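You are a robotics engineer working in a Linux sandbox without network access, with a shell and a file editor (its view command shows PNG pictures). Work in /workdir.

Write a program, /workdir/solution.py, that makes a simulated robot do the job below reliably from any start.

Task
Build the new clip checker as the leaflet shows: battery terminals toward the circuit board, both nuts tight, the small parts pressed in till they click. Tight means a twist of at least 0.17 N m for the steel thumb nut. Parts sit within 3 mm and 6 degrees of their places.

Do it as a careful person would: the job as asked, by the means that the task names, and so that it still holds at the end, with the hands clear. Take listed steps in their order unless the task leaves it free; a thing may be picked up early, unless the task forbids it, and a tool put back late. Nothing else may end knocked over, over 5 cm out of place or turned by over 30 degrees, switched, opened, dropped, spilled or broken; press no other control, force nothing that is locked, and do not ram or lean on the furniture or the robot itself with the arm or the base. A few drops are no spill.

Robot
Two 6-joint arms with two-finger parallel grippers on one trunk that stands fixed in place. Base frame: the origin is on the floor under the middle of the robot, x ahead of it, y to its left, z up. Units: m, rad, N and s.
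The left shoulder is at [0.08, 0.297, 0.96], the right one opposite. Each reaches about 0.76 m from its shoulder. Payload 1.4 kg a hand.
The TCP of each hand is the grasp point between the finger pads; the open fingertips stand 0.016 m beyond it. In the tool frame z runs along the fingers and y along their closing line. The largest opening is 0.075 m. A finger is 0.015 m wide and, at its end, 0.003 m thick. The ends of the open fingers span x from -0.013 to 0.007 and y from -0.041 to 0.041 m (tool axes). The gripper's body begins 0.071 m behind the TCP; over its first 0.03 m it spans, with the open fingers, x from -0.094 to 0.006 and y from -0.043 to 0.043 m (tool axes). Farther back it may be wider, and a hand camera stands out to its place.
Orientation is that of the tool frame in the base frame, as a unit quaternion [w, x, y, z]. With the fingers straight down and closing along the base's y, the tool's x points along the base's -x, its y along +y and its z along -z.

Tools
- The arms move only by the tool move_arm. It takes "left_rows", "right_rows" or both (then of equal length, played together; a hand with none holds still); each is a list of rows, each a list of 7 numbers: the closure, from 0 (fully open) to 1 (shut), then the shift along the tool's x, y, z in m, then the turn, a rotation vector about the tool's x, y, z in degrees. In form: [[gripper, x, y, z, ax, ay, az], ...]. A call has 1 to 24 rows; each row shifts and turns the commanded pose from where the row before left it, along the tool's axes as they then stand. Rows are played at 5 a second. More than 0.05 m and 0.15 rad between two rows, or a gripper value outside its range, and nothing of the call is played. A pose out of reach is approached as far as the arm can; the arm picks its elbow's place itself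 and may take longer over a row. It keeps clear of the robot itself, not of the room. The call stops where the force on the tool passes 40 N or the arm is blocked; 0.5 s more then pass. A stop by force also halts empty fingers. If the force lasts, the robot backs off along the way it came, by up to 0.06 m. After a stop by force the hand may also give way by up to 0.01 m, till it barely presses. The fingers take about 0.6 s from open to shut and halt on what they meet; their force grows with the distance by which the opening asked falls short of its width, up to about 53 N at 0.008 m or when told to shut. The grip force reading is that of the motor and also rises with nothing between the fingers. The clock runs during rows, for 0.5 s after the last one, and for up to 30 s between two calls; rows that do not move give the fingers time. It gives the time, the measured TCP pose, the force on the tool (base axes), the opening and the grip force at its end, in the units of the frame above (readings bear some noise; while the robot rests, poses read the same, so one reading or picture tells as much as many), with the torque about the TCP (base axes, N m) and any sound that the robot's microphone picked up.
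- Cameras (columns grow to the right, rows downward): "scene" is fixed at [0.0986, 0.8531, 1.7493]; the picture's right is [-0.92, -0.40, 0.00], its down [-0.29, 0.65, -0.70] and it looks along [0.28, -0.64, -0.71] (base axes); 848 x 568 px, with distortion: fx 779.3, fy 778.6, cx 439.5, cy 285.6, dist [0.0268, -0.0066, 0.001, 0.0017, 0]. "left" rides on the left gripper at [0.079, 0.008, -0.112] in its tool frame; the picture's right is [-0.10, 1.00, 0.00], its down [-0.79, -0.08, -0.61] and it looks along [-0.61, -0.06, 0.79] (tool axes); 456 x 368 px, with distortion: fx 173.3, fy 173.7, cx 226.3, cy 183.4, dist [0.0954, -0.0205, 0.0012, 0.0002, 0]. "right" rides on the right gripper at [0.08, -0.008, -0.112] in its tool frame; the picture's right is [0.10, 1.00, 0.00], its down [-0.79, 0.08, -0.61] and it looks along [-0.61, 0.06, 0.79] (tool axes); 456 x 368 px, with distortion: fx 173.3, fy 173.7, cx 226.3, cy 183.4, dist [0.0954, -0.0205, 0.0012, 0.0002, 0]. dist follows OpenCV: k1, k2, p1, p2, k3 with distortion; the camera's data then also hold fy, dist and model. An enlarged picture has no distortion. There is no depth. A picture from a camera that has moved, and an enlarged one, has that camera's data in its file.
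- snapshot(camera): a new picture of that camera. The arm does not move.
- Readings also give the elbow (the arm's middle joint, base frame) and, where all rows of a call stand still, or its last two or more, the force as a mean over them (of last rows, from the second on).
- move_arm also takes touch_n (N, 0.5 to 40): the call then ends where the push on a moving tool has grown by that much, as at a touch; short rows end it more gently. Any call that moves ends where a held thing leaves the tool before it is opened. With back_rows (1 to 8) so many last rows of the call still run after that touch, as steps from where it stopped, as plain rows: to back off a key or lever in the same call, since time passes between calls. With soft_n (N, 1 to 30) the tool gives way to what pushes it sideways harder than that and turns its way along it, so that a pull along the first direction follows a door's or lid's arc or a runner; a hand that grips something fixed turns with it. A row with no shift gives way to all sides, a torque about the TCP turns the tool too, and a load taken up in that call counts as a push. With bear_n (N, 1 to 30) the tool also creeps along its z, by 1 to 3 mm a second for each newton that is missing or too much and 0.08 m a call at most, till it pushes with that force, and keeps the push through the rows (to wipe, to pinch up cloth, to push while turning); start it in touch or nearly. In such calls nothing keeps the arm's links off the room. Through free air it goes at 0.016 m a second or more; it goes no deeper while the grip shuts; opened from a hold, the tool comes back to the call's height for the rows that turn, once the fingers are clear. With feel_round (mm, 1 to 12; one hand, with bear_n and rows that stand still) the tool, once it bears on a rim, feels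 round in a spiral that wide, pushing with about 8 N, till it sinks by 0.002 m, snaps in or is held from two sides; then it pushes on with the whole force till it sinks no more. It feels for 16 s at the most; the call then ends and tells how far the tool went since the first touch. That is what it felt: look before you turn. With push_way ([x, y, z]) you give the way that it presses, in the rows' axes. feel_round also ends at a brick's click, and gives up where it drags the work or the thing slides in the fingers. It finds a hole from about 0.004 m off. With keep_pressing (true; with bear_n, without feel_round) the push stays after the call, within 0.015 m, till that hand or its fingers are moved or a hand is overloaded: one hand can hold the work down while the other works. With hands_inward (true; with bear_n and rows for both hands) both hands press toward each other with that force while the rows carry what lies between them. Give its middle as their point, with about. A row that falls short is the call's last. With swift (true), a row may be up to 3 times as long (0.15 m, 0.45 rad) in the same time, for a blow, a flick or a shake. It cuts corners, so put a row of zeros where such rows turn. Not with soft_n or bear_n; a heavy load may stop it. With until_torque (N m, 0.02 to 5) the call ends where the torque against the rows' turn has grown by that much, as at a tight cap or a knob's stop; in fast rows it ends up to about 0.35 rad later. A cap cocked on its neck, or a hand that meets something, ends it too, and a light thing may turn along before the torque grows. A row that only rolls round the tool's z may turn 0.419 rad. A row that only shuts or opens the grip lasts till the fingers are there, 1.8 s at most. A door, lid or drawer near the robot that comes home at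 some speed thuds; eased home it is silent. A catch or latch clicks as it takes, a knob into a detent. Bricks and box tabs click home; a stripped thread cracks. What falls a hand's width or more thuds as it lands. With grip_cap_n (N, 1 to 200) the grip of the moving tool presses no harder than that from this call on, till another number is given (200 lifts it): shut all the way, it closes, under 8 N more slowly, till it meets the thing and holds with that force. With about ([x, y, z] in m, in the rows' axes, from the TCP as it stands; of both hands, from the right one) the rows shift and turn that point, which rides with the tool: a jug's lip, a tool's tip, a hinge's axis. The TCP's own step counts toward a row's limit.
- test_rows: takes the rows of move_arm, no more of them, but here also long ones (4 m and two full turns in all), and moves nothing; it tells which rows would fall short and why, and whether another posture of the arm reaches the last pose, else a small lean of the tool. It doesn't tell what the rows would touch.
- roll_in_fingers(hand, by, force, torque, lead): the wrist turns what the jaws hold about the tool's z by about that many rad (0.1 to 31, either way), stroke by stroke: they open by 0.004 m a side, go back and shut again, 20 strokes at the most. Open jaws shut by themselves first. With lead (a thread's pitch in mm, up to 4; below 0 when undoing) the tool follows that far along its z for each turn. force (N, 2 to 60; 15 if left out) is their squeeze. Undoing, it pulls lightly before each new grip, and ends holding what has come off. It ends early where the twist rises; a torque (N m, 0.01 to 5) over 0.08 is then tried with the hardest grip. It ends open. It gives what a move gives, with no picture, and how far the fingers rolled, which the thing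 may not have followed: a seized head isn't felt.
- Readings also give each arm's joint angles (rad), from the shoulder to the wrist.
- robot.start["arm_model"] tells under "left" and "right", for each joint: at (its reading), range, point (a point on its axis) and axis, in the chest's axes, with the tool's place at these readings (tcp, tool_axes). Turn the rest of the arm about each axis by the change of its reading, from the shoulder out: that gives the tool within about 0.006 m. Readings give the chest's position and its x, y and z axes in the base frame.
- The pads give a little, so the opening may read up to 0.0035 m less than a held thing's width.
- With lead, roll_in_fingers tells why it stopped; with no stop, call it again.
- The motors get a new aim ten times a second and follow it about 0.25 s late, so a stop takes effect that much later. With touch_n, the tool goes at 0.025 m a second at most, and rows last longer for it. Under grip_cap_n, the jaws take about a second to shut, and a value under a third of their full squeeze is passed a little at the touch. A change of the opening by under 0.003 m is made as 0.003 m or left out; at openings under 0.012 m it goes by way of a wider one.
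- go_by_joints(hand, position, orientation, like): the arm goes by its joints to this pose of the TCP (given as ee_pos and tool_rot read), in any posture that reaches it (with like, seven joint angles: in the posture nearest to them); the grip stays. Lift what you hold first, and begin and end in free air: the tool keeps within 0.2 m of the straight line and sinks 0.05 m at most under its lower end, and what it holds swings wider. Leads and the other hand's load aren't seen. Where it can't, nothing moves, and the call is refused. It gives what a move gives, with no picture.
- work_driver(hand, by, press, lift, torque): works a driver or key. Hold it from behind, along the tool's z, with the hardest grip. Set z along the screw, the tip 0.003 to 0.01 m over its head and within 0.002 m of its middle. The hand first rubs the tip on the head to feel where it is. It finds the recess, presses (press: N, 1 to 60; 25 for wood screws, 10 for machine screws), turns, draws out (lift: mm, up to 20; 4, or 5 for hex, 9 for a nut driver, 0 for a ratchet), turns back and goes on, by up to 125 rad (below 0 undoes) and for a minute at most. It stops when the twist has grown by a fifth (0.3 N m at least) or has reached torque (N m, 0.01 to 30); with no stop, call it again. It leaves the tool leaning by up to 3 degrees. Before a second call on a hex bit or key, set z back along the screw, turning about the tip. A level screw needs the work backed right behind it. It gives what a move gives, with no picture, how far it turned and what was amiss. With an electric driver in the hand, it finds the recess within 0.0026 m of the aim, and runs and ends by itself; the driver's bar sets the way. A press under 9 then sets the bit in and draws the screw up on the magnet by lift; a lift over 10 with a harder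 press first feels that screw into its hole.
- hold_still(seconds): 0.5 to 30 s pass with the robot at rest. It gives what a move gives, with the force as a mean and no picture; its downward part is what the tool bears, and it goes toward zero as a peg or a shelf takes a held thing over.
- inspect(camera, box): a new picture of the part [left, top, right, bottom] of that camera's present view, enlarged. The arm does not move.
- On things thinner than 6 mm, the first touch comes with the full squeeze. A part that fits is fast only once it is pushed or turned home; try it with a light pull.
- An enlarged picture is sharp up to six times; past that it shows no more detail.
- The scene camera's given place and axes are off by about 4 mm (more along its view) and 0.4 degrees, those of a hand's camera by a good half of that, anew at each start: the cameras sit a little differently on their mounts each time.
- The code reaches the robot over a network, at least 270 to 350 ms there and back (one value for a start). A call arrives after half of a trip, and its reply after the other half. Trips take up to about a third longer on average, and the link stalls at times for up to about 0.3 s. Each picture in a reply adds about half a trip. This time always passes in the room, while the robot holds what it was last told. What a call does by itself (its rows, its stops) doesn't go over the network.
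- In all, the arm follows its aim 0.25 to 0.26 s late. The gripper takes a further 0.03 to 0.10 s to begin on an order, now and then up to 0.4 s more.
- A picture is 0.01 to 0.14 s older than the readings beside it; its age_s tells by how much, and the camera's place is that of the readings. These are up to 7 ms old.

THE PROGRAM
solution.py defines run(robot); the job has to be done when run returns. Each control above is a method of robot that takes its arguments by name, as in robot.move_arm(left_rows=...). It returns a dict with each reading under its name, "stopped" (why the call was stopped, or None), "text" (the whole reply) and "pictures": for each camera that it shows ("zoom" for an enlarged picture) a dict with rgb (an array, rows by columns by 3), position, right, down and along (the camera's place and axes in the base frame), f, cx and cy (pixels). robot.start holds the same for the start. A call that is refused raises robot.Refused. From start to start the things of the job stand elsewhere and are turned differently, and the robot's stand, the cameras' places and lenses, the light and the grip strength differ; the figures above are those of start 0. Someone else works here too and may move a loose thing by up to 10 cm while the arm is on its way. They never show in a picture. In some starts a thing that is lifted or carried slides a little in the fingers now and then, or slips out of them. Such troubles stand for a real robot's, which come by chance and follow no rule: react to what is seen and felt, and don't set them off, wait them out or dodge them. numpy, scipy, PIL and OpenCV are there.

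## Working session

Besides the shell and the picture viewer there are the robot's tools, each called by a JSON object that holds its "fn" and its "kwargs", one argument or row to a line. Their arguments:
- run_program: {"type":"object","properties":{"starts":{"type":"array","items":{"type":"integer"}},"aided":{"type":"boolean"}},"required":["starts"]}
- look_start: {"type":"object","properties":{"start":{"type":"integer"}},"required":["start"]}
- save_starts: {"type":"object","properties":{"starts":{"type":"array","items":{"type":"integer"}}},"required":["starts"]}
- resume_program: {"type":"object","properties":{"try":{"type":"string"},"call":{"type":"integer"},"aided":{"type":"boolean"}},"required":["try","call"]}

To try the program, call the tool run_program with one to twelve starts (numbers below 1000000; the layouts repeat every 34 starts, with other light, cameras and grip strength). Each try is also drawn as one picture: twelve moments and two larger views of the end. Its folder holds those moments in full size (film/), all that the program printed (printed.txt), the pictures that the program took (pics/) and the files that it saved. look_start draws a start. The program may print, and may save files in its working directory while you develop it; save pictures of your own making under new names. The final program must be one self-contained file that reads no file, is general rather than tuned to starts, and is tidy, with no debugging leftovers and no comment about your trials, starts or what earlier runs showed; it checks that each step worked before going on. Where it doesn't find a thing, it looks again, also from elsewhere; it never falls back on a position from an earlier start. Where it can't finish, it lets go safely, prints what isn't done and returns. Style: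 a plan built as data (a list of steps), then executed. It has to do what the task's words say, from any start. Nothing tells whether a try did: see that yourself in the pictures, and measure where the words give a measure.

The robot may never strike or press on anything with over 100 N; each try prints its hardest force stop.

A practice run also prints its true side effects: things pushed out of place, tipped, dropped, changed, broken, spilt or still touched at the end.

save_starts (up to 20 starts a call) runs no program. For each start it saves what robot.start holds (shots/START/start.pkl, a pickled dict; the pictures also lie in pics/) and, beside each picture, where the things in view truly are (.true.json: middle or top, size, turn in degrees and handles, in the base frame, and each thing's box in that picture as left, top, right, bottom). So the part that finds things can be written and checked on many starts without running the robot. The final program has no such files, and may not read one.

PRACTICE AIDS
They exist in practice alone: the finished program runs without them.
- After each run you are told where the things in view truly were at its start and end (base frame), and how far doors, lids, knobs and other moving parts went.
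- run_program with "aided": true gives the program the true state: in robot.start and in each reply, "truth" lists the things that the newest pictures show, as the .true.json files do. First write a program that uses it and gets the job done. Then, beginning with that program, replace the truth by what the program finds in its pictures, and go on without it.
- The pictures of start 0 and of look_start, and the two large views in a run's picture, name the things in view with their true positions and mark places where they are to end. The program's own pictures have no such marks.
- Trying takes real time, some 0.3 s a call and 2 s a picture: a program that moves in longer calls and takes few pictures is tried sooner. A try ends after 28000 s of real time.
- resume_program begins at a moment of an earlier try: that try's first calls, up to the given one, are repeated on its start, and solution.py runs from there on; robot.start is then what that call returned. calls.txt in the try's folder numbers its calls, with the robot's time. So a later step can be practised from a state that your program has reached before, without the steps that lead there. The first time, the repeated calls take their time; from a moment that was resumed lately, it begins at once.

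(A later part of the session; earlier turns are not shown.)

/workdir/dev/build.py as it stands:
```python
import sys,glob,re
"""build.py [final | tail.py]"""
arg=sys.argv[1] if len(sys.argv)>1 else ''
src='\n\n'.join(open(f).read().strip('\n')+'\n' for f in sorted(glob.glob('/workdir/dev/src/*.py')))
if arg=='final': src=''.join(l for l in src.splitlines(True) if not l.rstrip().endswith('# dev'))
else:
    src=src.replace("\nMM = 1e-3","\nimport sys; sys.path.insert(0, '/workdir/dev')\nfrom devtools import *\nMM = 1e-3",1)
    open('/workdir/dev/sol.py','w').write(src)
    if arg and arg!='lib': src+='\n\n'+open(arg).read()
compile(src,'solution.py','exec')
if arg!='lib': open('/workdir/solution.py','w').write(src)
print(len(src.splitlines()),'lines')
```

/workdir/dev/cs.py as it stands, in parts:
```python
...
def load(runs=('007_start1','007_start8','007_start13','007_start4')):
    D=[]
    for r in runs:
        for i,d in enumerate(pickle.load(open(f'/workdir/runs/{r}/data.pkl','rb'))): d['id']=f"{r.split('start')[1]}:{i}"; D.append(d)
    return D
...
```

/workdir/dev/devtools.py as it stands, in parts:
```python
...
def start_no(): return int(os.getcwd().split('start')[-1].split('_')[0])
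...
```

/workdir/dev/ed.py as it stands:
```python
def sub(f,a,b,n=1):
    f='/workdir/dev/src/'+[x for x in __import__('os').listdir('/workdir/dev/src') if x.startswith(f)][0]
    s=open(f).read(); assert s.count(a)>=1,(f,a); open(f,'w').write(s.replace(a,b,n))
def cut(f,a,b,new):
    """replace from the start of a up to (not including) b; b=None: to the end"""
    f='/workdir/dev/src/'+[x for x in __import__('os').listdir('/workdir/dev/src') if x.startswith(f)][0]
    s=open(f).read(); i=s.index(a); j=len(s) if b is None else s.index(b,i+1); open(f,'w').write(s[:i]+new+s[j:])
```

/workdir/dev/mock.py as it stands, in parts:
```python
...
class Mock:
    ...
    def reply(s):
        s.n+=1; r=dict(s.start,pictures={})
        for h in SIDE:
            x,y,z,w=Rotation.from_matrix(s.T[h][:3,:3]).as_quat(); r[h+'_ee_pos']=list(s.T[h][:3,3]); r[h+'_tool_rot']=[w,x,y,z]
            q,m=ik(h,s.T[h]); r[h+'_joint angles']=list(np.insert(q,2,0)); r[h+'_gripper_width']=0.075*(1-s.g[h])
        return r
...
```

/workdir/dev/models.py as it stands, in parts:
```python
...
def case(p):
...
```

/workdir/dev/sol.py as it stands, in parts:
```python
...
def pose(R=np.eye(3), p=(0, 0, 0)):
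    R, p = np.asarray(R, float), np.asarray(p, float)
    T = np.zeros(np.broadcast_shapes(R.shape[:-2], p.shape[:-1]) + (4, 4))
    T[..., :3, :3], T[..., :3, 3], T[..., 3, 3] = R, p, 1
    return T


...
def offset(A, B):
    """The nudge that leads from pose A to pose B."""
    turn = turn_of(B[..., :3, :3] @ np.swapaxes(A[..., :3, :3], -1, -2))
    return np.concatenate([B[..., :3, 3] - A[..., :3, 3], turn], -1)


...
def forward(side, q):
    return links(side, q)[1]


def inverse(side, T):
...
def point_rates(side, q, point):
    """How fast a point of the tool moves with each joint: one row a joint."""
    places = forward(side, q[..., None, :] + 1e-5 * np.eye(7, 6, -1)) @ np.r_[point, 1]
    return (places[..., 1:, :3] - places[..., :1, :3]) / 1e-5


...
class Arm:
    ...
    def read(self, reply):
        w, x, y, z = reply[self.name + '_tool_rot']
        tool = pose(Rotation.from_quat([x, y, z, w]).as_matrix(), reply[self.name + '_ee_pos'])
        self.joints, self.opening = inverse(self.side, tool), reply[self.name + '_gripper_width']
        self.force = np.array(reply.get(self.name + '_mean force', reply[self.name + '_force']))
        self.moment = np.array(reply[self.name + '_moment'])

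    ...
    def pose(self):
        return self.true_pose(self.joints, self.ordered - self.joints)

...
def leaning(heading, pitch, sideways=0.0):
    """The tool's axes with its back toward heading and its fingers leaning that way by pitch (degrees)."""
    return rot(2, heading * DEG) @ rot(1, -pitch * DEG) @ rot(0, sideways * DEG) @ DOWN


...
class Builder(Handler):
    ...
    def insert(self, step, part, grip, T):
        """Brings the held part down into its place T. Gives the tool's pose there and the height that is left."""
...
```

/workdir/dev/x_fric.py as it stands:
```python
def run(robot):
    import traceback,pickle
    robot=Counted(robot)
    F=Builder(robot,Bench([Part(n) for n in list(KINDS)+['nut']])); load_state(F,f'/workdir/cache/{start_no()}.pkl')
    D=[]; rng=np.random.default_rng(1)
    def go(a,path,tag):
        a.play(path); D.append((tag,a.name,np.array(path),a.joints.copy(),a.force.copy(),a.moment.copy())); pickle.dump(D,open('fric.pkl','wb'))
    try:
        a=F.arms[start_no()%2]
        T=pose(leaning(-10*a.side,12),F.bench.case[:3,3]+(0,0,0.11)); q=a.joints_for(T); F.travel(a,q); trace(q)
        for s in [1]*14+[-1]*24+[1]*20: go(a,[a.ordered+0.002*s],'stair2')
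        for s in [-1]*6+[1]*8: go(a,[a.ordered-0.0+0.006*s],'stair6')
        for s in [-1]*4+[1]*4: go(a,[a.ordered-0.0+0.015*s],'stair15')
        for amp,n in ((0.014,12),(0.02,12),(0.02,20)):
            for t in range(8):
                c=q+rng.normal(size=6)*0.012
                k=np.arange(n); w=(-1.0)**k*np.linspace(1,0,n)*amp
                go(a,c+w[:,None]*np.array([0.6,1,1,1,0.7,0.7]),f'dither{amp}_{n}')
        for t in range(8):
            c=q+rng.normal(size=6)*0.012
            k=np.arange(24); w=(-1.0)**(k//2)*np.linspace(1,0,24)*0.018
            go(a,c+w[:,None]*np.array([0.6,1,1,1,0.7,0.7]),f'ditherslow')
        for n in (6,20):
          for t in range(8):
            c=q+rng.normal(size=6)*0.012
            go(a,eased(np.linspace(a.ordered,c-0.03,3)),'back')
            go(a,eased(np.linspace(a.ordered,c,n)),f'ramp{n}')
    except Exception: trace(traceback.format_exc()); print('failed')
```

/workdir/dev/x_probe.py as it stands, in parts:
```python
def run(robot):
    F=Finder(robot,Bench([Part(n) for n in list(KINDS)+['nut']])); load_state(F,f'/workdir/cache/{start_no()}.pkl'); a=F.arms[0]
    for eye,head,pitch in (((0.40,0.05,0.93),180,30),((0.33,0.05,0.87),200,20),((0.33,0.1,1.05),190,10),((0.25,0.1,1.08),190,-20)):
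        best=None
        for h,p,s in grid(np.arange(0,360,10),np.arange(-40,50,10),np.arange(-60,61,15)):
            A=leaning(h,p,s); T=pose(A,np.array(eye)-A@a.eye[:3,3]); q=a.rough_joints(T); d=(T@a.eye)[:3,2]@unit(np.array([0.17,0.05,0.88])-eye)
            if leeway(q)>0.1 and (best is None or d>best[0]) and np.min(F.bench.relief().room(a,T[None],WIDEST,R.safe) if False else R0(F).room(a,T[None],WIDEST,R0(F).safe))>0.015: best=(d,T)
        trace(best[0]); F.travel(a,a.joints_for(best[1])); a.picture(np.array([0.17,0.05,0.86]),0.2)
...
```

```bash
cd /workdir; cat runs/020_start17/log.txt | tail -20; cat > dev/t33.py <<'E'
import pickle,numpy as np,sys
np.set_printoptions(precision=1,suppress=True,linewidth=200)
D=pickle.load(open(f'/workdir/runs/{sys.argv[1]}/fric.pkl','rb'))
prev=None
for tag,n,path,q,F,M in D:
    if tag.startswith('stair') and prev is not None: print(tag,'lag',(path[-1]-q)*1e3,'moved',(q-prev)*1e3,'F',F)
    prev=q
for t in dict.fromkeys(d[0] for d in D):
    if not t.startswith('stair'):
        L=np.array([d[2][-1]-d[3] for d in D if d[0]==t])*1e3; print(t,'mean',L.mean(0),'sd',L.std(0))
E
python3 dev/t33.py 020_start8
```

```text
[12s c4] [0.64 1.29 0.24 1.37 1.65 0.48]
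[67s c53]   TEXT ['stops so far: 1, the hardest at 40 N', 'stopped in row 1 (right hand): the force on the tool passed its limit at 40 N (the readings are from after the stop); the commanded pose is now the measured one'] stopped in row 1 (right hand): the force on the tool passed its limit at 40 N (the readings are from after the stop); the commanded pose is now the measured one
[67s c53] Traceback (most recent call last):
  File "solution.py", line 1603, in run
    for s in [1]*14+[-1]*24+[1]*20: go(a,[a.ordered+0.002*s],'stair2')
                                    ~~^^^^^^^^^^^^^^^^^^^^^^^^^^^^^^^^
  File "solution.py", line 1599, in go
    a.play(path); D.append((tag,a.name,np.array(path),a.joints.copy(),a.force.copy(),a.moment.copy())); pickle.dump(D,open('fric.pkl','wb'))
    ~~~~~~^^^^^^
  File "solution.py", line 605, in play
    raise Trouble(f'the {self.name} arm was stopped: {reply["stopped"]}')
<run_path>.Trouble: the right arm was stopped: stopped in row 1 (right hand): the force on the tool passed its limit at 40 N (the readings are from after the stop); the commanded pose is now the measured one

stair2 lag [ 6.3  2.1  7.6 -2.8  7.5  3.8] moved [ 2.7 -2.6  7.2 -5.1 -1.6  0.9] F [ 3.5 -0.4  1.6]
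stair2 lag [ 6.  -0.6  9.  -5.4  3.9  5.7] moved [2.4 4.8 0.6 4.7 5.6 0.1] F [-1.2  1.   0. ]
stair2 lag [ 7.8  0.5  8.7 -6.1  7.7  7. ] moved [ 0.2  0.9  2.3  2.7 -1.7  0.7] F [-1.2  1.7  2.2]
stair2 lag [ 6.4  2.8  1.9 -1.4  4.6  5.9] moved [ 3.4 -0.3  8.8 -2.8  5.1  3.1] F [-5.9  3.9 -0.9]
stair2 lag [ 8.1  2.1  3.7 -4.7  7.1  9.4] moved [ 0.3  2.6  0.3  5.3 -0.5 -1.4] F [-1.5  1.8 -0.5]
stair2 lag [ 5.3  5.5 -0.3  2.5  4.2  9.1] moved [ 4.7 -1.4  6.  -5.1  4.9  2.3] F [ 2.1 -0.5  1.4]
stair2 lag [ 5.5  6.4 -3.2  4.7  7.7  9. ] moved [ 1.8  1.1  4.9 -0.2 -1.5  2.1] F [-2.2  0.6 -0.3]
stair2 lag [ 2.3  5.3 -6.4 -0.2  1.3  7.9] moved [5.2 3.2 5.2 6.9 8.4 3.1] F [-7.4  4.1 -0.9]
stair2 lag [ 6.7  9.9 -7.1  4.4  4.8 10.3] moved [-2.5 -2.6  2.7 -2.7 -1.5 -0.4] F [ 7.3 -3.7  0.8]
stair2 lag [ 7.3  8.4 -2.9  1.3  6.5 10.7] moved [ 1.4  3.5 -2.2  5.2  0.3  1.6] F [-0.6  0.7  0.9]
stair2 lag [ 7.8 10.9 -2.9  2.7  8.6  5. ] moved [ 1.5 -0.4  2.   0.6 -0.1  7.7] F [ 1.9 -0.4  1. ]
stair2 lag [ 5.7  7.6  0.8 -0.7  2.7  7.1] moved [ 4.1  5.2 -1.7  5.4  7.9 -0.1] F [-0.6  1.  -0.4]
stair2 lag [ 8.4  8.7 -5.1  4.4  6.6  9.5] moved [-0.6  1.   7.9 -3.2 -1.9 -0.3] F [-0.3  0.8  0.8]
stair2 lag [ 4.8  5.4 -2.8 -5.1  3.7  5.8] moved [ 1.6  1.2 -4.3  7.6  0.8  1.7] F [-3.1  2.  -0.5]
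stair2 lag [ 2.3  3.1 -4.6 -1.2 -0.   5.6] moved [ 0.4  0.4 -0.2 -5.9  1.8 -1.8] F [-3.6  1.5 -1. ]
stair2 lag [ 4.8  0.7 -6.7  4.3  0.1  2.2] moved [-4.5  0.4  0.1 -7.6 -2.1  1.4] F [-6.1  2.1 -0.8]
stair2 lag [ 1.1 -1.3  5.1 -9.6 -2.6  0.6] moved [  1.7   0.  -13.8  11.9   0.7  -0.4] F [-1.6  1.1  0.3]
stair2 lag [-0.5 -3.2 -1.  -0.8 -2.6 -0.9] moved [ -0.4  -0.2   4.1 -10.8  -2.   -0.5] F [-1.6  1.5 -0.2]
stair2 lag [-3.1 -1.7 -0.9  0.  -5.4 -5. ] moved [ 0.6 -3.4 -2.1 -2.8  0.8  2.1] F [ 6.1 -3.6  0.3]
stair2 lag [-2.6 -4.7  1.9 -5.7 -7.  -2.5] moved [-2.5  0.9 -4.8  3.7 -0.5 -4.5] F [-8.5  3.5 -1.2]
stair2 lag [-2.3 -7.4  2.7 -5.2 -8.1 -4.2] moved [-2.3  0.8 -2.7 -2.5 -0.8 -0.3] F [-0.3 -0.8 -0.6]
stair2 lag [-4.4 -4.9 -0.9 -0.1 -5.1 -8.4] moved [ 0.1 -4.5  1.6 -7.  -5.   2.2] F [-4.1  1.8 -0.5]
stair2 lag [-5.  -4.3  0.7 -3.8 -6.2 -8.9] moved [-1.5 -2.6 -3.6  1.7 -0.9 -1.5] F [ 5.4 -3.   0. ]
stair2 lag [-5.6 -7.4  2.3 -5.7 -6.5 -7.6] moved [-1.3  1.2 -3.7 -0.1 -1.7 -3.3] F [-3.8  0.5 -1.6]
stair2 lag [-2.5 -8.   4.1 -6.5 -1.5 -6.9] moved [-5.1 -1.5 -3.8 -1.2 -7.  -2.7] F [ 1.1  0.  -1.5]
stair2 lag [-3.8 -6.5  4.1 -7.4 -2.8 -1.8] moved [-0.8 -3.4 -2.1 -1.1 -0.7 -7. ] F [ 8.9 -4.1  0. ]
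stair2 lag [ -3.1 -10.    3.3  -9.1  -4.5  -3.2] moved [-2.6  1.4 -1.2 -0.3 -0.3 -0.6] F [-1.6  0.3 -1.3]
stair2 lag [-0.8 -4.8 -5.   5.2 -4.8 -2.7] moved [ -4.3  -7.2   6.3 -16.3  -1.7  -2.6] F [-6.3  2.2 -1.8]
stair2 lag [-2.2 -6.  -3.5 -1.1 -6.7 -4.1] moved [-0.6 -0.8 -3.6  4.3 -0.1 -0.6] F [-0.9 -0.6 -0.6]
stair2 lag [ 3.4 -4.  -4.1 -0.  -1.8 -2.8] moved [-7.6 -4.  -1.3 -3.1 -6.9 -3.3] F [0.7 0.3 0. ]
stair2 lag [ 1.4 -6.3 -5.2 -0.1 -1.8  1.1] moved [-0.   0.3 -0.9 -1.9 -1.9 -5.9] F [-3.   1.  -0.6]
stair2 lag [-1.7 -7.5  4.3 -6.8 -6.3 -1.6] moved [  1.1  -0.8 -11.5   4.7   2.4   0.7] F [ 8.1 -3.3  0.5]
stair2 lag [ 2.4 -7.6  2.9 -4.3  1.2 -0.2] moved [-6.1 -1.9 -0.6 -4.5 -9.5 -3.4] F [ 6.1 -2.2  0.6]
stair2 lag [-0.1 -8.9  1.3 -5.6 -1.5 -2.7] moved [ 0.6 -0.7 -0.5 -0.8  0.7  0.5] F [ 1.6 -0.9  0.2]
stair2 lag [-1.4 -5.7  0.5 -3.8 -4.2 -3.7] moved [-0.8 -5.2 -1.1 -3.8  0.7 -1. ] F [ 3.5 -1.7 -0.4]
stair2 lag [-2.2 -8.4 -1.6 -4.4 -4.  -4.7] moved [-1.2  0.7  0.1 -1.4 -2.2 -1. ] F [-0.9 -0.2 -1. ]
stair2 lag [-0.8 -1.6 -5.8  4.8 -2.2 -5.4] moved [ -3.4  -8.8   2.2 -11.2  -3.8  -1.4] F [-3.6  1.1 -1.2]
stair2 lag [ 1.4 -0.7 -0.5  1.6 -2.7  3.1] moved [-0.2  1.1 -3.3  5.2  2.5 -6.5] F [-6.   2.  -0.9]
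stair2 lag [ 0.9  1.1 -1.3  4.6 -0.7  2.6] moved [ 2.5  0.2  2.9 -1.1  0.   2.5] F [ 3.3 -1.   1.5]
stair2 lag [ 5.2  0.3  5.7 -4.   1.6  2.6] moved [-2.3  2.8 -5.  10.6 -0.3  2. ] F [ 8.9 -3.2 -0.1]
stair2 lag [ 2.8  0.9 -0.8  4.   3.9  2.1] moved [ 4.4  1.4  8.5 -6.  -0.3  2.5] F [ 2.7 -0.5  0.2]
stair2 lag [ 5.1  5.4 -6.8  7.9  0.6  2.9] moved [-0.2 -2.5  7.9 -1.9  5.4  1.2] F [ 9.6 -3.9  0.7]
stair2 lag [ 2.7  1.8  0.9 -2.5  3.3  2.1] moved [ 4.4  5.6 -5.7 12.4 -0.7  2.8] F [-3.   1.8 -0.7]
stair2 lag [4.6 3.9 1.6 0.8 5.3 4. ] moved [ 0.1 -0.1  1.4 -1.3  0.   0.1] F [ 1.2 -0.5  0.9]
stair2 lag [ 4.7  2.8  5.2 -4.6  5.5  6.1] moved [ 2.   3.  -1.6  7.4  1.8 -0.1] F [ 3.  -0.8  0.8]
stair2 lag [3.3 5.  0.9 1.6 7.6 6.7] moved [ 3.4 -0.1  6.3 -4.2 -0.1  1.4] F [-0.1  0.4  0.4]
stair2 lag [ 4.2  5.   4.3 -5.5  5.2 -0.4] moved [ 1.1  2.  -1.5  9.1  4.4  9. ] F [-3.   1.5 -0.4]
stair2 lag [ 3.6  4.1  8.4 -5.8  3.6  1.3] moved [ 2.5  2.9 -2.1  2.3  3.5  0.3] F [ 5.5 -1.1  0.7]
stair2 lag [ 4.2  3.3  8.1 -5.1  5.4  3.8] moved [ 1.4  2.8  2.3  1.3  0.2 -0.5] F [-0.8  0.8  0.4]
stair2 lag [ 3.3  2.8  8.2 -2.6  8.   2.8] moved [ 2.9  2.6  1.8 -0.5 -0.7  3. ] F [-4.5  2.6  1. ]
stair2 lag [ 2.9  4.5  7.5 -3.7  3.3  4.8] moved [2.5 0.3 2.8 3.2 6.7 0. ] F [ 2.2 -1.7  1.7]
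stair2 lag [ 4.6  8.6 -4.8  6.   4.6  6.5] moved [ 0.3 -2.1 14.2 -7.7  0.8  0.3] F [ 1.  -0.1  1. ]
stair2 lag [ 5.2  6.4  2.5 -1.5  6.8  6.7] moved [ 1.4  4.2 -5.2  9.5 -0.3  1.8] F [ 1.2 -0.1  0.6]
stair2 lag [7.1 6.1 2.4 0.4 8.1 8.5] moved [0.2 2.3 2.  0.1 0.8 0.2] F [2.9 0.  0.5]
stair2 lag [ 2.7  1.4  8.7 -6.1  2.3  8.5] moved [ 6.4  6.7 -4.3  8.5  7.8  2.1] F [-7.   3.1  0.7]
stair2 lag [3.1 3.3 6.9 0.4 6.  8.8] moved [ 1.6  0.1  3.8 -4.5 -1.7  1.7] F [0.7 1.3 2.2]
stair2 lag [ 1.4  1.2  8.9 -4.4  0.1  3.3] moved [3.7 4.1 0.  6.8 7.9 7.5] F [-3.4  1.7 -0.6]
stair6 lag [-0.5 -5.9  7.7 -9.  -2.9 -0.7] moved [-4.1  1.  -4.9 -1.4 -3.  -2. ] F [ 0.8 -0.6 -0.7]
stair6 lag [-5.4 -7.7  1.1 -0.8 -6.1 -7.3] moved [ -1.1  -4.1   0.6 -14.2  -2.8   0.6] F [ 2.8 -2.4 -1.8]
stair6 lag [ -6.2  -9.2  -3.6  -0.4  -6.8 -10.2] moved [-5.2 -4.5 -1.3 -6.4 -5.3 -3.1] F [-4.1  1.1 -1.4]
stair6 lag [-2.  -8.4 -0.2 -2.7 -2.1 -2.3] moved [-10.2  -6.8  -9.4  -3.7 -10.7 -13.8] F [ 7.1 -3.5  0.7]
stair6 lag [-1.1 -8.7  1.8 -6.4 -3.3 -3.3] moved [-7.  -5.8 -8.1 -2.2 -4.8 -5. ] F [ 9.5 -4.3 -0.2]
stair6 lag [-3.1 -6.9 -3.  -4.9 -2.7 -3.7] moved [-3.9 -7.8 -1.1 -7.6 -6.7 -5.7] F [ 7.6 -4.  -0.3]
stair6 lag [-2.1  1.2 -9.5  4.6  0.5  1.5] moved [ 5.  -2.1 12.5 -3.5  2.8  0.8] F [ 5.5 -0.8  1. ]
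stair6 lag [ 0.6  5.9 -9.7 10.4  1.6  2.4] moved [3.3 1.3 6.2 0.3 4.9 5.1] F [ 1.9 -0.3 -0.2]
stair6 lag [ 1.7  6.  -3.8 -0.6  1.   3.5] moved [ 4.9  5.9  0.1 16.9  6.6  4.9] F [ 7.1 -2.8 -0.5]
stair6 lag [  0.5  10.6 -12.7   8.8   5.1  -1.8] moved [ 7.2  1.4 14.9 -3.4  1.9 11.3] F [-3.6  2.2 -0.9]
stair6 lag [  0.8  13.7 -14.3  11.3   0.2   2.9] moved [ 5.7  2.9  7.6  3.5 10.9  1.4] F [-3.7  3.2 -1.4]
stair6 lag [ 3.1  9.1 -8.9  9.4  5.6  6.7] moved [ 3.7 10.6  0.6  7.9  0.7  2.2] F [-1.   0.2 -0.7]
stair6 lag [ 2.9  5.2 -5.2  4.2  5.3  0. ] moved [ 6.2  9.9  2.3 11.2  6.3 12.7] F [-3.6  2.2 -0.5]
stair6 lag [ 5.6  5.3 -0.1  2.4  5.3  4.6] moved [3.3 5.9 1.  7.8 5.9 1.4] F [-8.8  4.  -0.1]
stair15 lag [ -3.7  -5.6 -10.9  -1.5  -2.3   1.5] moved [ -5.7  -4.1  -4.3 -11.   -7.3 -11.9] F [ 0.1 -1.4 -1.6]
stair15 lag [-5.  -5.7 -1.7 -0.5 -3.5 -2.9] moved [-13.7 -14.9 -24.2 -16.  -13.8 -10.5] F [-6.5  2.7 -1.7]
stair15 lag [-2.4 -6.5 -6.2 -3.2 -6.  -6.7] moved [-17.6 -14.2 -10.5 -12.4 -12.6 -11.3] F [-3.1  1.2 -1.2]
stair15 lag [ 0.5 -8.7  2.2 -9.9 -2.1 -2.7] moved [-18.  -12.8 -23.4  -8.2 -18.8 -18.9] F [ 0.5 -0.2 -1.9]
stair15 lag [1.8 6.6 5.  3.6 1.2 3.6] moved [13.8 -0.4 12.2  1.5 11.6  8.7] F [1.1 0.3 1.5]
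stair15 lag [ 4.4  3.9  2.5  3.3  6.8 -0.1] moved [12.4 17.7 17.6 15.2  9.4 18.7] F [-6.8  3.4 -1.1]
stair15 lag [ 0.4  8.9 -5.   7.5  3.4  4.2] moved [19.1 10.1 22.5 10.9 18.4 10.7] F [-7.   5.  -0.7]
stair15 lag [3.8 8.1 1.  4.7 5.  1. ] moved [11.6 15.8  9.  17.8 13.4 18.2] F [ 3.8 -2.1 -0.1]
dither0.014_12 mean [ 2.1  1.3 -0.  -3.  -0.7  0.1] sd [1.4 3.3 5.1 3.8 0.6 1.7]
dither0.02_12 mean [-0.6  2.3 -3.1 -1.7 -1.1 -0.4] sd [1.8 2.6 4.1 4.3 1.1 2.1]
dither0.02_20 mean [ 0.5  6.9 -7.2 -2.8 -0.9  0.7] sd [0.6 2.5 7.4 5.  1.  1.1]
ditherslow mean [ 0.5  4.2 -1.2 -8.5 -0.5  1.4] sd [0.9 2.8 5.1 4.6 1.3 2. ]
back mean [-2.6 -4.  -2.3 -8.9 -4.8 -1.3] sd [1.3 4.1 4.4 2.7 3.1 2.4]
ramp6 mean [ 3.9  8.9 -4.6 -2.6  6.1  6.6] sd [1.8 2.5 6.  5.7 1.6 2.4]
ramp20 mean [ 3.6 14.1 -8.9 -0.5  4.3  6.6] sd [2.2 4.6 5.2 2.5 3.8 2.2]
```

```bash
cd /workdir; head -3 runs/020_start8/log.txt; python3 - <<'E'
import pickle,numpy as np,sys
sys.path.insert(0,'dev')
np.set_printoptions(precision=5,suppress=True,linewidth=200)
D=pickle.load(open('runs/008_start9/data.pkl','rb'))
import sol
from sol import *
np.set_printoptions(precision=4,suppress=True,linewidth=200)
for d in D[:14]:
    r=d['r']; h=d['cam']
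    if h=='scene': continue
    w,x,y,z=r[h+'_tool_rot']; T=pose(Rotation.from_quat([x,y,z,w]).as_matrix(),r[h+'_ee_pos'])
    q=np.delete(r[h+'_joint angles'],2); s=1 if h=='left' else -1
    print(d['tag'],r[h+'_ee_pos'],r[h+'_tool_rot'],q,'IK-q',(inverse(s,T)-q)*1e3, 'FK-T',offset(T,forward(s,q))*1e3)
E
```

```text
[8s c3] [0.4  0.68 1.38 0.9  1.61 0.19]
tips [0.3604, 0.2494, 0.9282] [0.186, -0.108, 0.924, 0.316] [0.473 0.279 1.82  1.096 2.321 0.73 ] IK-q [ 0.2177  1.415  -0.4382 -0.7331 -0.8369 -2.9688] FK-T [-0.1005  0.1755  0.3343 -0.1855 -2.4517  2.3425]
tips [0.3597, 0.2508, 0.9278] [0.187, -0.108, 0.923, 0.319] [0.473 0.278 1.827 1.093 2.327 0.728] IK-q [ 0.0275  0.6167 -0.7021 -0.3527 -0.469   0.2092] FK-T [-0.1972  0.1898  0.0923  0.6741  0.3082 -0.1508]
tips [0.361, 0.2501, 0.9295] [-0.535, 0.611, -0.58, 0.06] [ 0.583 -0.271  2.613  0.251  2.625  1.881] IK-q [-0.0837 -0.3748  0.7484 -2.3406  1.1439 -1.5384] FK-T [-0.1119 -0.1043 -0.1845 -0.7991  1.2803 -0.0339]
tips [0.3602, 0.2505, 0.9301] [-0.534, 0.612, -0.58, 0.059] [ 0.583 -0.276  2.613  0.258  2.625  1.883] IK-q [ 0.1218  0.9584 -2.6032  4.7642  0.3643  2.9226] FK-T [-0.0479 -0.003  -0.2118  0.0463 -0.7228 -1.301 ]
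```

```bash
cd /workdir/dev; python3 - <<'E'
from ed import *
cut('d_',"        w, x, y, z = reply[self.name + '_tool_rot']","        self.force =",'''        """Takes the joints from a reply, and sharpens their rounded readings by the finer one of the tool's place."""
        q = np.delete(reply[self.name + '_joint angles'], 2)
        rates, miss = point_rates(self.side, q, (0, 0, 0)), reply[self.name + '_ee_pos'] - forward(self.side, q)[:3, 3]
        self.joints = q + rates @ np.linalg.solve(rates.T @ rates + 0.08 * np.eye(3), miss)
        self.opening = reply[self.name + '_gripper_width']
''')
s=open('x_fric.py').read()
s=s.replace("D.append((tag,a.name,np.array(path),a.joints.copy(),a.force.copy(),a.moment.copy()))","D.append((tag,a.name,np.array(path),a.joints.copy(),a.force.copy(),{k:v for k,v in STATE['last'].items() if k not in('pictures','text')}))")
s=s.replace("a=F.arms[start_no()%2]","a=F.arms[0]").replace("T=pose(leaning(-10*a.side,12),F.bench.case[:3,3]+(0,0,0.11))","T=pose(leaning(-10*a.side,12 if start_no()==8 else 25),F.bench.case[:3,3]+(0,0,0.11))")
s=s.replace("[1]*14+[-1]*24+[1]*20","[1]*16+[-1]*18").replace("        for s in [-1]*4+[1]*4: go(a,[a.ordered-0.0+0.015*s],'stair15')\n","")
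open('x_fric.py','w').write(s)
E
python3 build.py x_fric.py
```

```text
1621 lines
```

{"fn": "run_program", "kwargs": {
  "starts": [8,17]
}}

```text
start 8: the program ran to its end; ended at 304 s after 123 calls; force stops 0; side effects: none; picture: runs/021_start8/film.png
truly, at the start (base frame, m): ballast block middle [0.245, 0.074, 0.754], turned -4.0 degrees; block battery middle [0.303, 0.143, 0.758], turned 65.0 degrees; circuit board middle [0.497, -0.008, 0.759], turned -90.0 degrees; checker panel middle [0.45, 0.336, 0.757], turned 0.0 degrees; plug-in relay middle [0.356, 0.001, 0.759], turned 149.0 degrees; buzzer middle [0.589, -0.124, 0.748], turned -95.0 degrees; test nest middle [0.544, 0.113, 0.761], turned 92.0 degrees; rocker unit middle [0.349, 0.145, 0.759], turned -90.0 degrees; test key top middle [0.247, 0.027, 0.748], turned -76.0 degrees; orange lamp lens middle [0.285, -0.047, 0.757], turned 92.0 degrees; green lamp lens middle [0.586, 0.054, 0.747], turned -51.0 degrees; red lamp lens middle [0.243, -0.061, 0.747], turned -105.0 degrees; steel thumb nut middle [0.265, 0.245, 0.757], turned -105.0 degrees; steel thumb nut middle [0.29, 0.417, 0.747], turned 24.0 degrees; orange t-shirt middle [0.41, 0.501, 0.77], its own corners (two of the hem, then the upper outer ends) [[0.357, 0.483, 0.741], [0.369, 0.546, 0.741], [0.398, 0.598, 0.741], [0.456, 0.48, 0.745]], the middle of its top edge [0.4, 0.554, 0.771], 21% lying open; assembly board middle [0.412, 0.13, 0.751], turned -90.0 degrees
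truly, at the end (base frame, m): ballast block middle [0.245, 0.074, 0.754], turned -4.0 degrees; block battery middle [0.303, 0.143, 0.758], turned 65.0 degrees; circuit board middle [0.497, -0.008, 0.759], turned -90.0 degrees; checker panel middle [0.45, 0.336, 0.757], turned 0.0 degrees; plug-in relay middle [0.356, 0.001, 0.759], turned 149.0 degrees; buzzer middle [0.589, -0.124, 0.748], turned -95.0 degrees; test nest middle [0.544, 0.113, 0.761], turned 92.0 degrees; rocker unit middle [0.349, 0.145, 0.759], turned -90.0 degrees; test key top middle [0.247, 0.027, 0.748], turned -76.0 degrees; orange lamp lens middle [0.285, -0.047, 0.757], turned 92.0 degrees; green lamp lens middle [0.586, 0.054, 0.747], turned -51.0 degrees; red lamp lens middle [0.243, -0.061, 0.747], turned -105.0 degrees; steel thumb nut middle [0.265, 0.245, 0.757], turned -105.0 degrees; steel thumb nut middle [0.29, 0.417, 0.747], turned 24.0 degrees; checker case middle [0.457, 0.13, 0.777], turned -90.0 degrees; assembly board middle [0.412, 0.13, 0.751], turned -90.0 degrees
truly, parts that move: sample box lid flap turns from 90 (shut) to 0 (open) degrees: 0 at the start, 0 to 0 on the way, 0 at the end

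start 17: the program ran to its end; ended at 319 s after 123 calls; force stops 0; side effects: none; picture: runs/021_start17/film.png
truly, at the start (base frame, m): ballast block middle [0.306, -0.05, 0.757], turned 71.0 degrees; block battery middle [0.484, -0.163, 0.758], turned 179.0 degrees; circuit board middle [0.547, -0.108, 0.759], turned -90.0 degrees; checker panel middle [0.519, 0.228, 0.757], turned 174.0 degrees; plug-in relay middle [0.286, 0.003, 0.747], turned -168.0 degrees; buzzer middle [0.365, -0.083, 0.758], turned 63.0 degrees; test nest middle [0.318, 0.291, 0.758], turned -66.0 degrees; rocker unit middle [0.456, -0.097, 0.759], turned 163.0 degrees; test key top middle [0.364, 0.309, 0.749], turned -170.0 degrees; orange lamp lens middle [0.53, -0.182, 0.757], turned 32.0 degrees; green lamp lens middle [0.414, 0.22, 0.757], turned -80.0 degrees; red lamp lens middle [0.344, -0.161, 0.757], turned 45.0 degrees; steel thumb nut middle [0.417, 0.023, 0.757], turned 150.0 degrees; steel thumb nut middle [0.421, -0.03, 0.757], turned 171.0 degrees; folded blue t-shirt middle [0.447, -0.349, 0.77], turned -89.0 degrees; orange t-shirt middle [0.461, 0.401, 0.77], its own corners (two of the hem, then the upper outer ends) [[0.407, 0.383, 0.741], [0.419, 0.446, 0.741], [0.448, 0.497, 0.741], [0.507, 0.379, 0.745]], the middle of its top edge [0.45, 0.454, 0.771], 21% lying open
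truly, at the end (base frame, m): ballast block middle [0.306, -0.05, 0.757], turned 71.0 degrees; block battery middle [0.484, -0.163, 0.758], turned 179.0 degrees; circuit board middle [0.547, -0.108, 0.759], turned -90.0 degrees; checker panel middle [0.519, 0.228, 0.757], turned 174.0 degrees; plug-in relay middle [0.286, 0.003, 0.747], turned -168.0 degrees; buzzer middle [0.365, -0.083, 0.758], turned 63.0 degrees; test nest middle [0.318, 0.291, 0.758], turned -66.0 degrees; rocker unit middle [0.456, -0.097, 0.759], turned 163.0 degrees; test key top middle [0.364, 0.309, 0.749], turned -170.0 degrees; orange lamp lens middle [0.53, -0.182, 0.757], turned 32.0 degrees; green lamp lens middle [0.414, 0.22, 0.757], turned -80.0 degrees; red lamp lens middle [0.344, -0.161, 0.757], turned 45.0 degrees; steel thumb nut middle [0.417, 0.023, 0.757], turned 150.0 degrees; steel thumb nut middle [0.421, -0.03, 0.757], turned 171.0 degrees; checker case middle [0.507, 0.03, 0.777], turned -90.0 degrees; assembly board middle [0.462, 0.03, 0.751], turned -90.0 degrees
truly, parts that move: sample box right lid wing turns from 90 (shut) to 0 (open) degrees: 0 at the start, 0 to 0 on the way, 0 at the end; sample box lid flap turns from 90 (shut) to 0 (open) degrees: 0 at the start, 0 to 0 on the way, 0 at the end
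```

```bash
cd /workdir; head -3 runs/021_start17/log.txt; python3 dev/t33.py 021_start8;  python3 dev/t33.py 021_start17 | tail -8
```

```text
[8s c3] [0.59 0.76 1.23 0.65 1.72 0.38]
stair2 lag [ 5.3  2.5  8.3 -4.1  2.6  8.9] moved [ 2.   1.7  3.3  1.5  2.  -0. ] F [-2.5  0.7  0.2]
stair2 lag [ 7.7  4.4  4.4  1.9  6.4 10.9] moved [-0.3  0.1  6.  -4.1 -1.9  0. ] F [1.1 0.1 0.5]
stair2 lag [7.5 4.7 6.1 0.6 6.5 5.9] moved [2.1 1.8 0.2 3.4 2.  7. ] F [0.2 0.9 0.6]
stair2 lag [7.8 4.6 5.7 0.2 3.4 3.9] moved [1.8 2.1 2.4 2.4 5.1 4. ] F [-6.2  3.3 -1. ]
stair2 lag [ 5.2  5.1 -1.  -1.2  1.2  4. ] moved [4.6 1.5 8.7 3.4 4.2 2. ] F [-9.5  5.3 -1.3]
stair2 lag [ 6.4  4.2  0.9 -3.   5.5  5.9] moved [ 0.8  2.9  0.1  3.7 -2.3  0. ] F [-3.7  1.8 -0.6]
stair2 lag [5.7 6.9 1.4 1.3 7.4 6.9] moved [ 2.7 -0.7  1.5 -2.3  0.1  1. ] F [ 0.  -0.4  0.3]
stair2 lag [ 3.5  4.8 -1.   1.4  2.5  6.9] moved [4.2 4.1 4.4 2.  6.9 2. ] F [ 0.7 -0.2  0. ]
stair2 lag [ 5.6  6.9 -6.5  6.4  4.5  8.9] moved [-0.1 -0.1  7.5 -3.1  0.  -0. ] F [1.7 0.1 0.1]
stair2 lag [ 7.5  6.6 -6.4  3.1  6.5 10.9] moved [ 0.2  2.3  1.9  5.3 -0.1  0. ] F [-0.8  1.6  0.1]
stair2 lag [ 6.3  8.6 -5.6  3.9  3.6  1.9] moved [ 3.2 -0.1  1.2  1.2  4.9 11. ] F [-1.2  0.7  0.3]
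stair2 lag [7.9 6.7 0.2 0.6 5.8 5.8] moved [ 0.4  4.  -3.7  5.3 -0.2 -2. ] F [1.2 0.8 0.9]
stair2 lag [ 7.1  7.7 -1.7  2.7  7.3  6. ] moved [ 2.7  1.   3.9 -0.1  0.5  1.9] F [-1.7  1.6  1.1]
stair2 lag [ 3.8  6.6  1.2 -3.8  2.4  2.9] moved [ 5.3  3.  -0.9  8.5  6.9  5. ] F [ 3.4 -0.8  0.7]
stair2 lag [  4.1   7.7 -11.6   4.8   4.3   4.9] moved [ 1.7  1.  14.8 -6.6  0.1 -0. ] F [-0.5  1.1  1.3]
stair2 lag [ 3.6  5.6 -4.9 -2.4  2.5  2.9] moved [-1.4  0.1 -8.7  5.2 -0.2  0.1] F [-2.4  1.1  0.4]
stair2 lag [ 1.4  3.8 -3.8 -4.4 -1.5  0.9] moved [ 0.2 -0.2 -3.1  0.   1.9  0. ] F [-0.6  0.8 -0.8]
stair2 lag [-0.8  1.2 -6.3  2.4 -1.4 -1.1] moved [ 0.2  0.6  0.5 -8.8 -2.1  0. ] F [-6.1  4.1 -0.2]
stair2 lag [-2.6 -1.1  4.5 -8.6 -3.5 -3.1] moved [ -0.2   0.4 -12.8   9.    0.1  -0. ] F [-9.2  3.7 -0.6]
stair2 lag [  0.7  -2.3   4.3 -10.3  -0.6  -1.1] moved [-5.2 -0.9 -1.8 -0.3 -4.9 -4. ] F [-2.5  0.5 -1.7]
stair2 lag [-0.9 -3.3  1.5 -3.5 -2.7 -3. ] moved [-0.5 -1.   0.8 -8.8  0.2 -0.1] F [ 5.5 -4.  -1. ]
stair2 lag [-3.7 -5.1 -0.1 -2.2 -4.4 -5.1] moved [ 0.8 -0.2 -0.3 -3.3 -0.3  0.1] F [-5.1  1.9 -0.2]
stair2 lag [-3.8 -6.   0.1 -4.6 -6.4 -6.1] moved [-1.9 -1.1 -2.3  0.4 -0.  -1. ] F [-1.2 -0.4 -0.8]
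stair2 lag [-2.6 -5.9  1.7 -4.2 -1.4 -6.1] moved [-3.1 -2.1 -3.5 -2.5 -7.  -2. ] F [-1.2 -0.2 -0.5]
stair2 lag [-3.7 -7.3  8.  -8.6 -5.8 -6. ] moved [-1.  -0.6 -8.4  2.4  2.4 -2.1] F [ 8.8 -5.3  0. ]
stair2 lag [-5.5 -7.8  5.9 -6.4 -5.9 -8. ] moved [-0.1 -1.5  0.1 -4.2 -1.9 -0. ] F [ 3.2 -1.5  0. ]
stair2 lag [-4.7 -9.6  4.2 -8.2 -7.4 -8.1] moved [-2.8 -0.2 -0.3 -0.2 -0.5 -1.9] F [ 0.  -0.2 -1.3]
stair2 lag [ -1.1 -11.5   4.1  -7.3  -0.7   1.9] moved [ -5.7  -0.1  -1.9  -2.9  -8.7 -12.1] F [ 1.1 -1.1 -0.3]
stair2 lag [-1.8 -8.8 -0.2 -2.5 -2.4 -0.1] moved [-1.3 -4.8  2.4 -6.8 -0.3  0.1] F [-5.8  1.6 -2.4]
stair2 lag [-1.  -8.8 -0.2 -4.5 -2.7 -0.1] moved [-2.7 -2.  -2.  -0.  -1.7 -2.1] F [-2.6  0.3 -3.6]
stair2 lag [-3.2 -3.4 -5.6  4.9 -3.6 -2.1] moved [  0.2  -7.3   3.4 -11.4  -1.1   0. ] F [-6.7  3.5 -1. ]
stair2 lag [ 1.9 -5.1 -2.1  0.2 -1.7  6. ] moved [ -7.2  -0.3  -5.5   2.7  -3.9 -10. ] F [ 0.6 -1.8 -0.1]
stair2 lag [ 0.  -7.3 -1.2 -1.7 -3.7  4. ] moved [-0.1  0.2 -3.  -0.1  0.  -0. ] F [-4.8  1.  -2.6]
stair6 lag [ -1.9 -11.2  -4.7  -2.3  -2.3  -2.1] moved [-4.1 -2.1 -2.5 -5.4 -7.4  0.1] F [ 0.6 -1.  -1.4]
stair6 lag [-2.3 -7.8 -2.2 -2.5 -1.6 -5.1] moved [-5.5 -9.4 -8.4 -5.8 -6.8 -3.1] F [-1.9  0.6 -2.2]
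stair6 lag [-1.5 -9.4  1.7 -3.8 -0.5 -5.1] moved [ -6.9  -4.4 -10.   -4.8  -7.1  -6. ] F [-7.7  1.2 -1.3]
stair6 lag [ -3.4 -10.9   6.4  -6.8  -1.9  -1. ] moved [ -4.   -4.5 -10.7  -3.   -4.6 -10.1] F [ 8.9 -2.9  0.2]
stair6 lag [  1.4 -14.9   7.7  -8.5  -0.8  -2. ] moved [-10.9  -2.   -7.3  -4.3  -7.1  -5. ] F [-0.9  0.6 -1.6]
stair6 lag [ -0.9 -12.8   5.6  -8.7  -4.4   2.8] moved [ -3.7  -8.1  -3.9  -5.8  -2.5 -10.9] F [-8.5  2.6 -1.8]
stair6 lag [ 2.4 -4.6  5.5  0.1  1.5  1.9] moved [ 2.7 -2.2  6.1 -2.8  0.1  6.9] F [-1.4  1.5  0.3]
stair6 lag [ 1.9  0.2 -0.   4.1  0.3  6. ] moved [ 6.5  1.2 11.5  2.   7.2  2. ] F [-8.8  4.6 -1.8]
stair6 lag [ 1.7  4.   5.2  1.1  0.4 -0.1] moved [ 6.2  2.2  0.7  9.   5.9 12. ] F [ 1.4 -0.2  1.4]
stair6 lag [ 2.4  2.2 -0.3  4.8  3.6  5.9] moved [ 5.3  7.8 11.5  2.3  2.9  0.1] F [-8.1  4.8 -1.1]
stair6 lag [3.7 3.9 3.5 4.4 4.4 7.9] moved [4.7 4.3 2.2 6.4 5.1 4. ] F [-0.6  0.2 -0.3]
stair6 lag [ 1.1  5.7 -3.3  7.7  1.3  2. ] moved [ 8.6  4.2 12.8  2.7  9.1 12. ] F [-6.   3.7 -0.5]
stair6 lag [3.9 4.  3.6 1.9 5.4 6.9] moved [ 3.2  7.7 -0.9 11.8  1.9  1. ] F [-6.3  3.8 -0.6]
stair6 lag [ 3.1  2.7  9.1 -1.4  3.3  4. ] moved [6.8 7.3 0.5 9.3 8.1 9. ] F [ 1.6 -0.2  2.2]
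dither0.014_12 mean [ 1.  -1.5  1.4 -2.1 -0.2  1.4] sd [1.2 1.6 2.5 3.8 1.3 2.1]
dither0.02_12 mean [-0.3 -2.7 -0.9 -2.1 -1.  -0.4] sd [2.1 4.2 5.2 3.5 2.  1.9]
dither0.02_20 mean [-0.4  1.1 -1.2 -2.5 -0.1  0.1] sd [2.2 3.2 4.1 3.3 1.  1.8]
ditherslow mean [-0.4 -0.1 -0.2 -3.7 -0.6  2.2] sd [1.2 3.1 4.  3.3 1.1 1.8]
back mean [-2.7 -6.8 -3.1 -5.9 -3.3 -0.2] sd [1.4 4.3 7.2 4.2 3.1 2.7]
ramp6 mean [ 2.8  7.5 -5.5  2.4  4.2  6.1] sd [1.1 2.9 3.5 2.2 2.4 2.9]
ramp20 mean [ 3.6 12.1 -9.8  3.   3.9  8.9] sd [1.8 3.2 4.8 2.9 2.8 1.5]
stair6 lag [ 4.2  1.9  5.  -0.6  4.9  4. ] moved [ 6.1 13.3  0.1 13.5  6.7 10. ] F [-1.1  1.6  1.3]
dither0.014_12 mean [-0.6 -2.3  1.4 -0.5 -1.5 -0.9] sd [2.1 2.2 5.  4.  1.8 1.8]
dither0.02_12 mean [-0.2 -4.7  1.8 -0.8 -0.9 -0. ] sd [0.8 2.7 3.5 2.4 1.2 1. ]
dither0.02_20 mean [-0.5 -3.9  3.9 -2.2  0.5 -0. ] sd [0.6 2.9 5.9 4.  1.3 1.5]
ditherslow mean [-0.9 -4.4  2.3 -0.5  1.1  0.5] sd [1.  2.1 5.7 4.3 1.3 1.4]
back mean [-3.5 -9.6  0.2  0.4  0.  -3. ] sd [1.9 3.7 4.5 4.  1.9 2.2]
ramp6 mean [ 3.4  4.5 -0.5  8.9  7.   6.6] sd [1.2 2.5 3.6 3.4 1.2 1.6]
ramp20 mean [ 1.5  5.8 -5.   9.3  6.7  3.7] sd [0.5 1.1 4.1 3.8 2.6 1.6]
```

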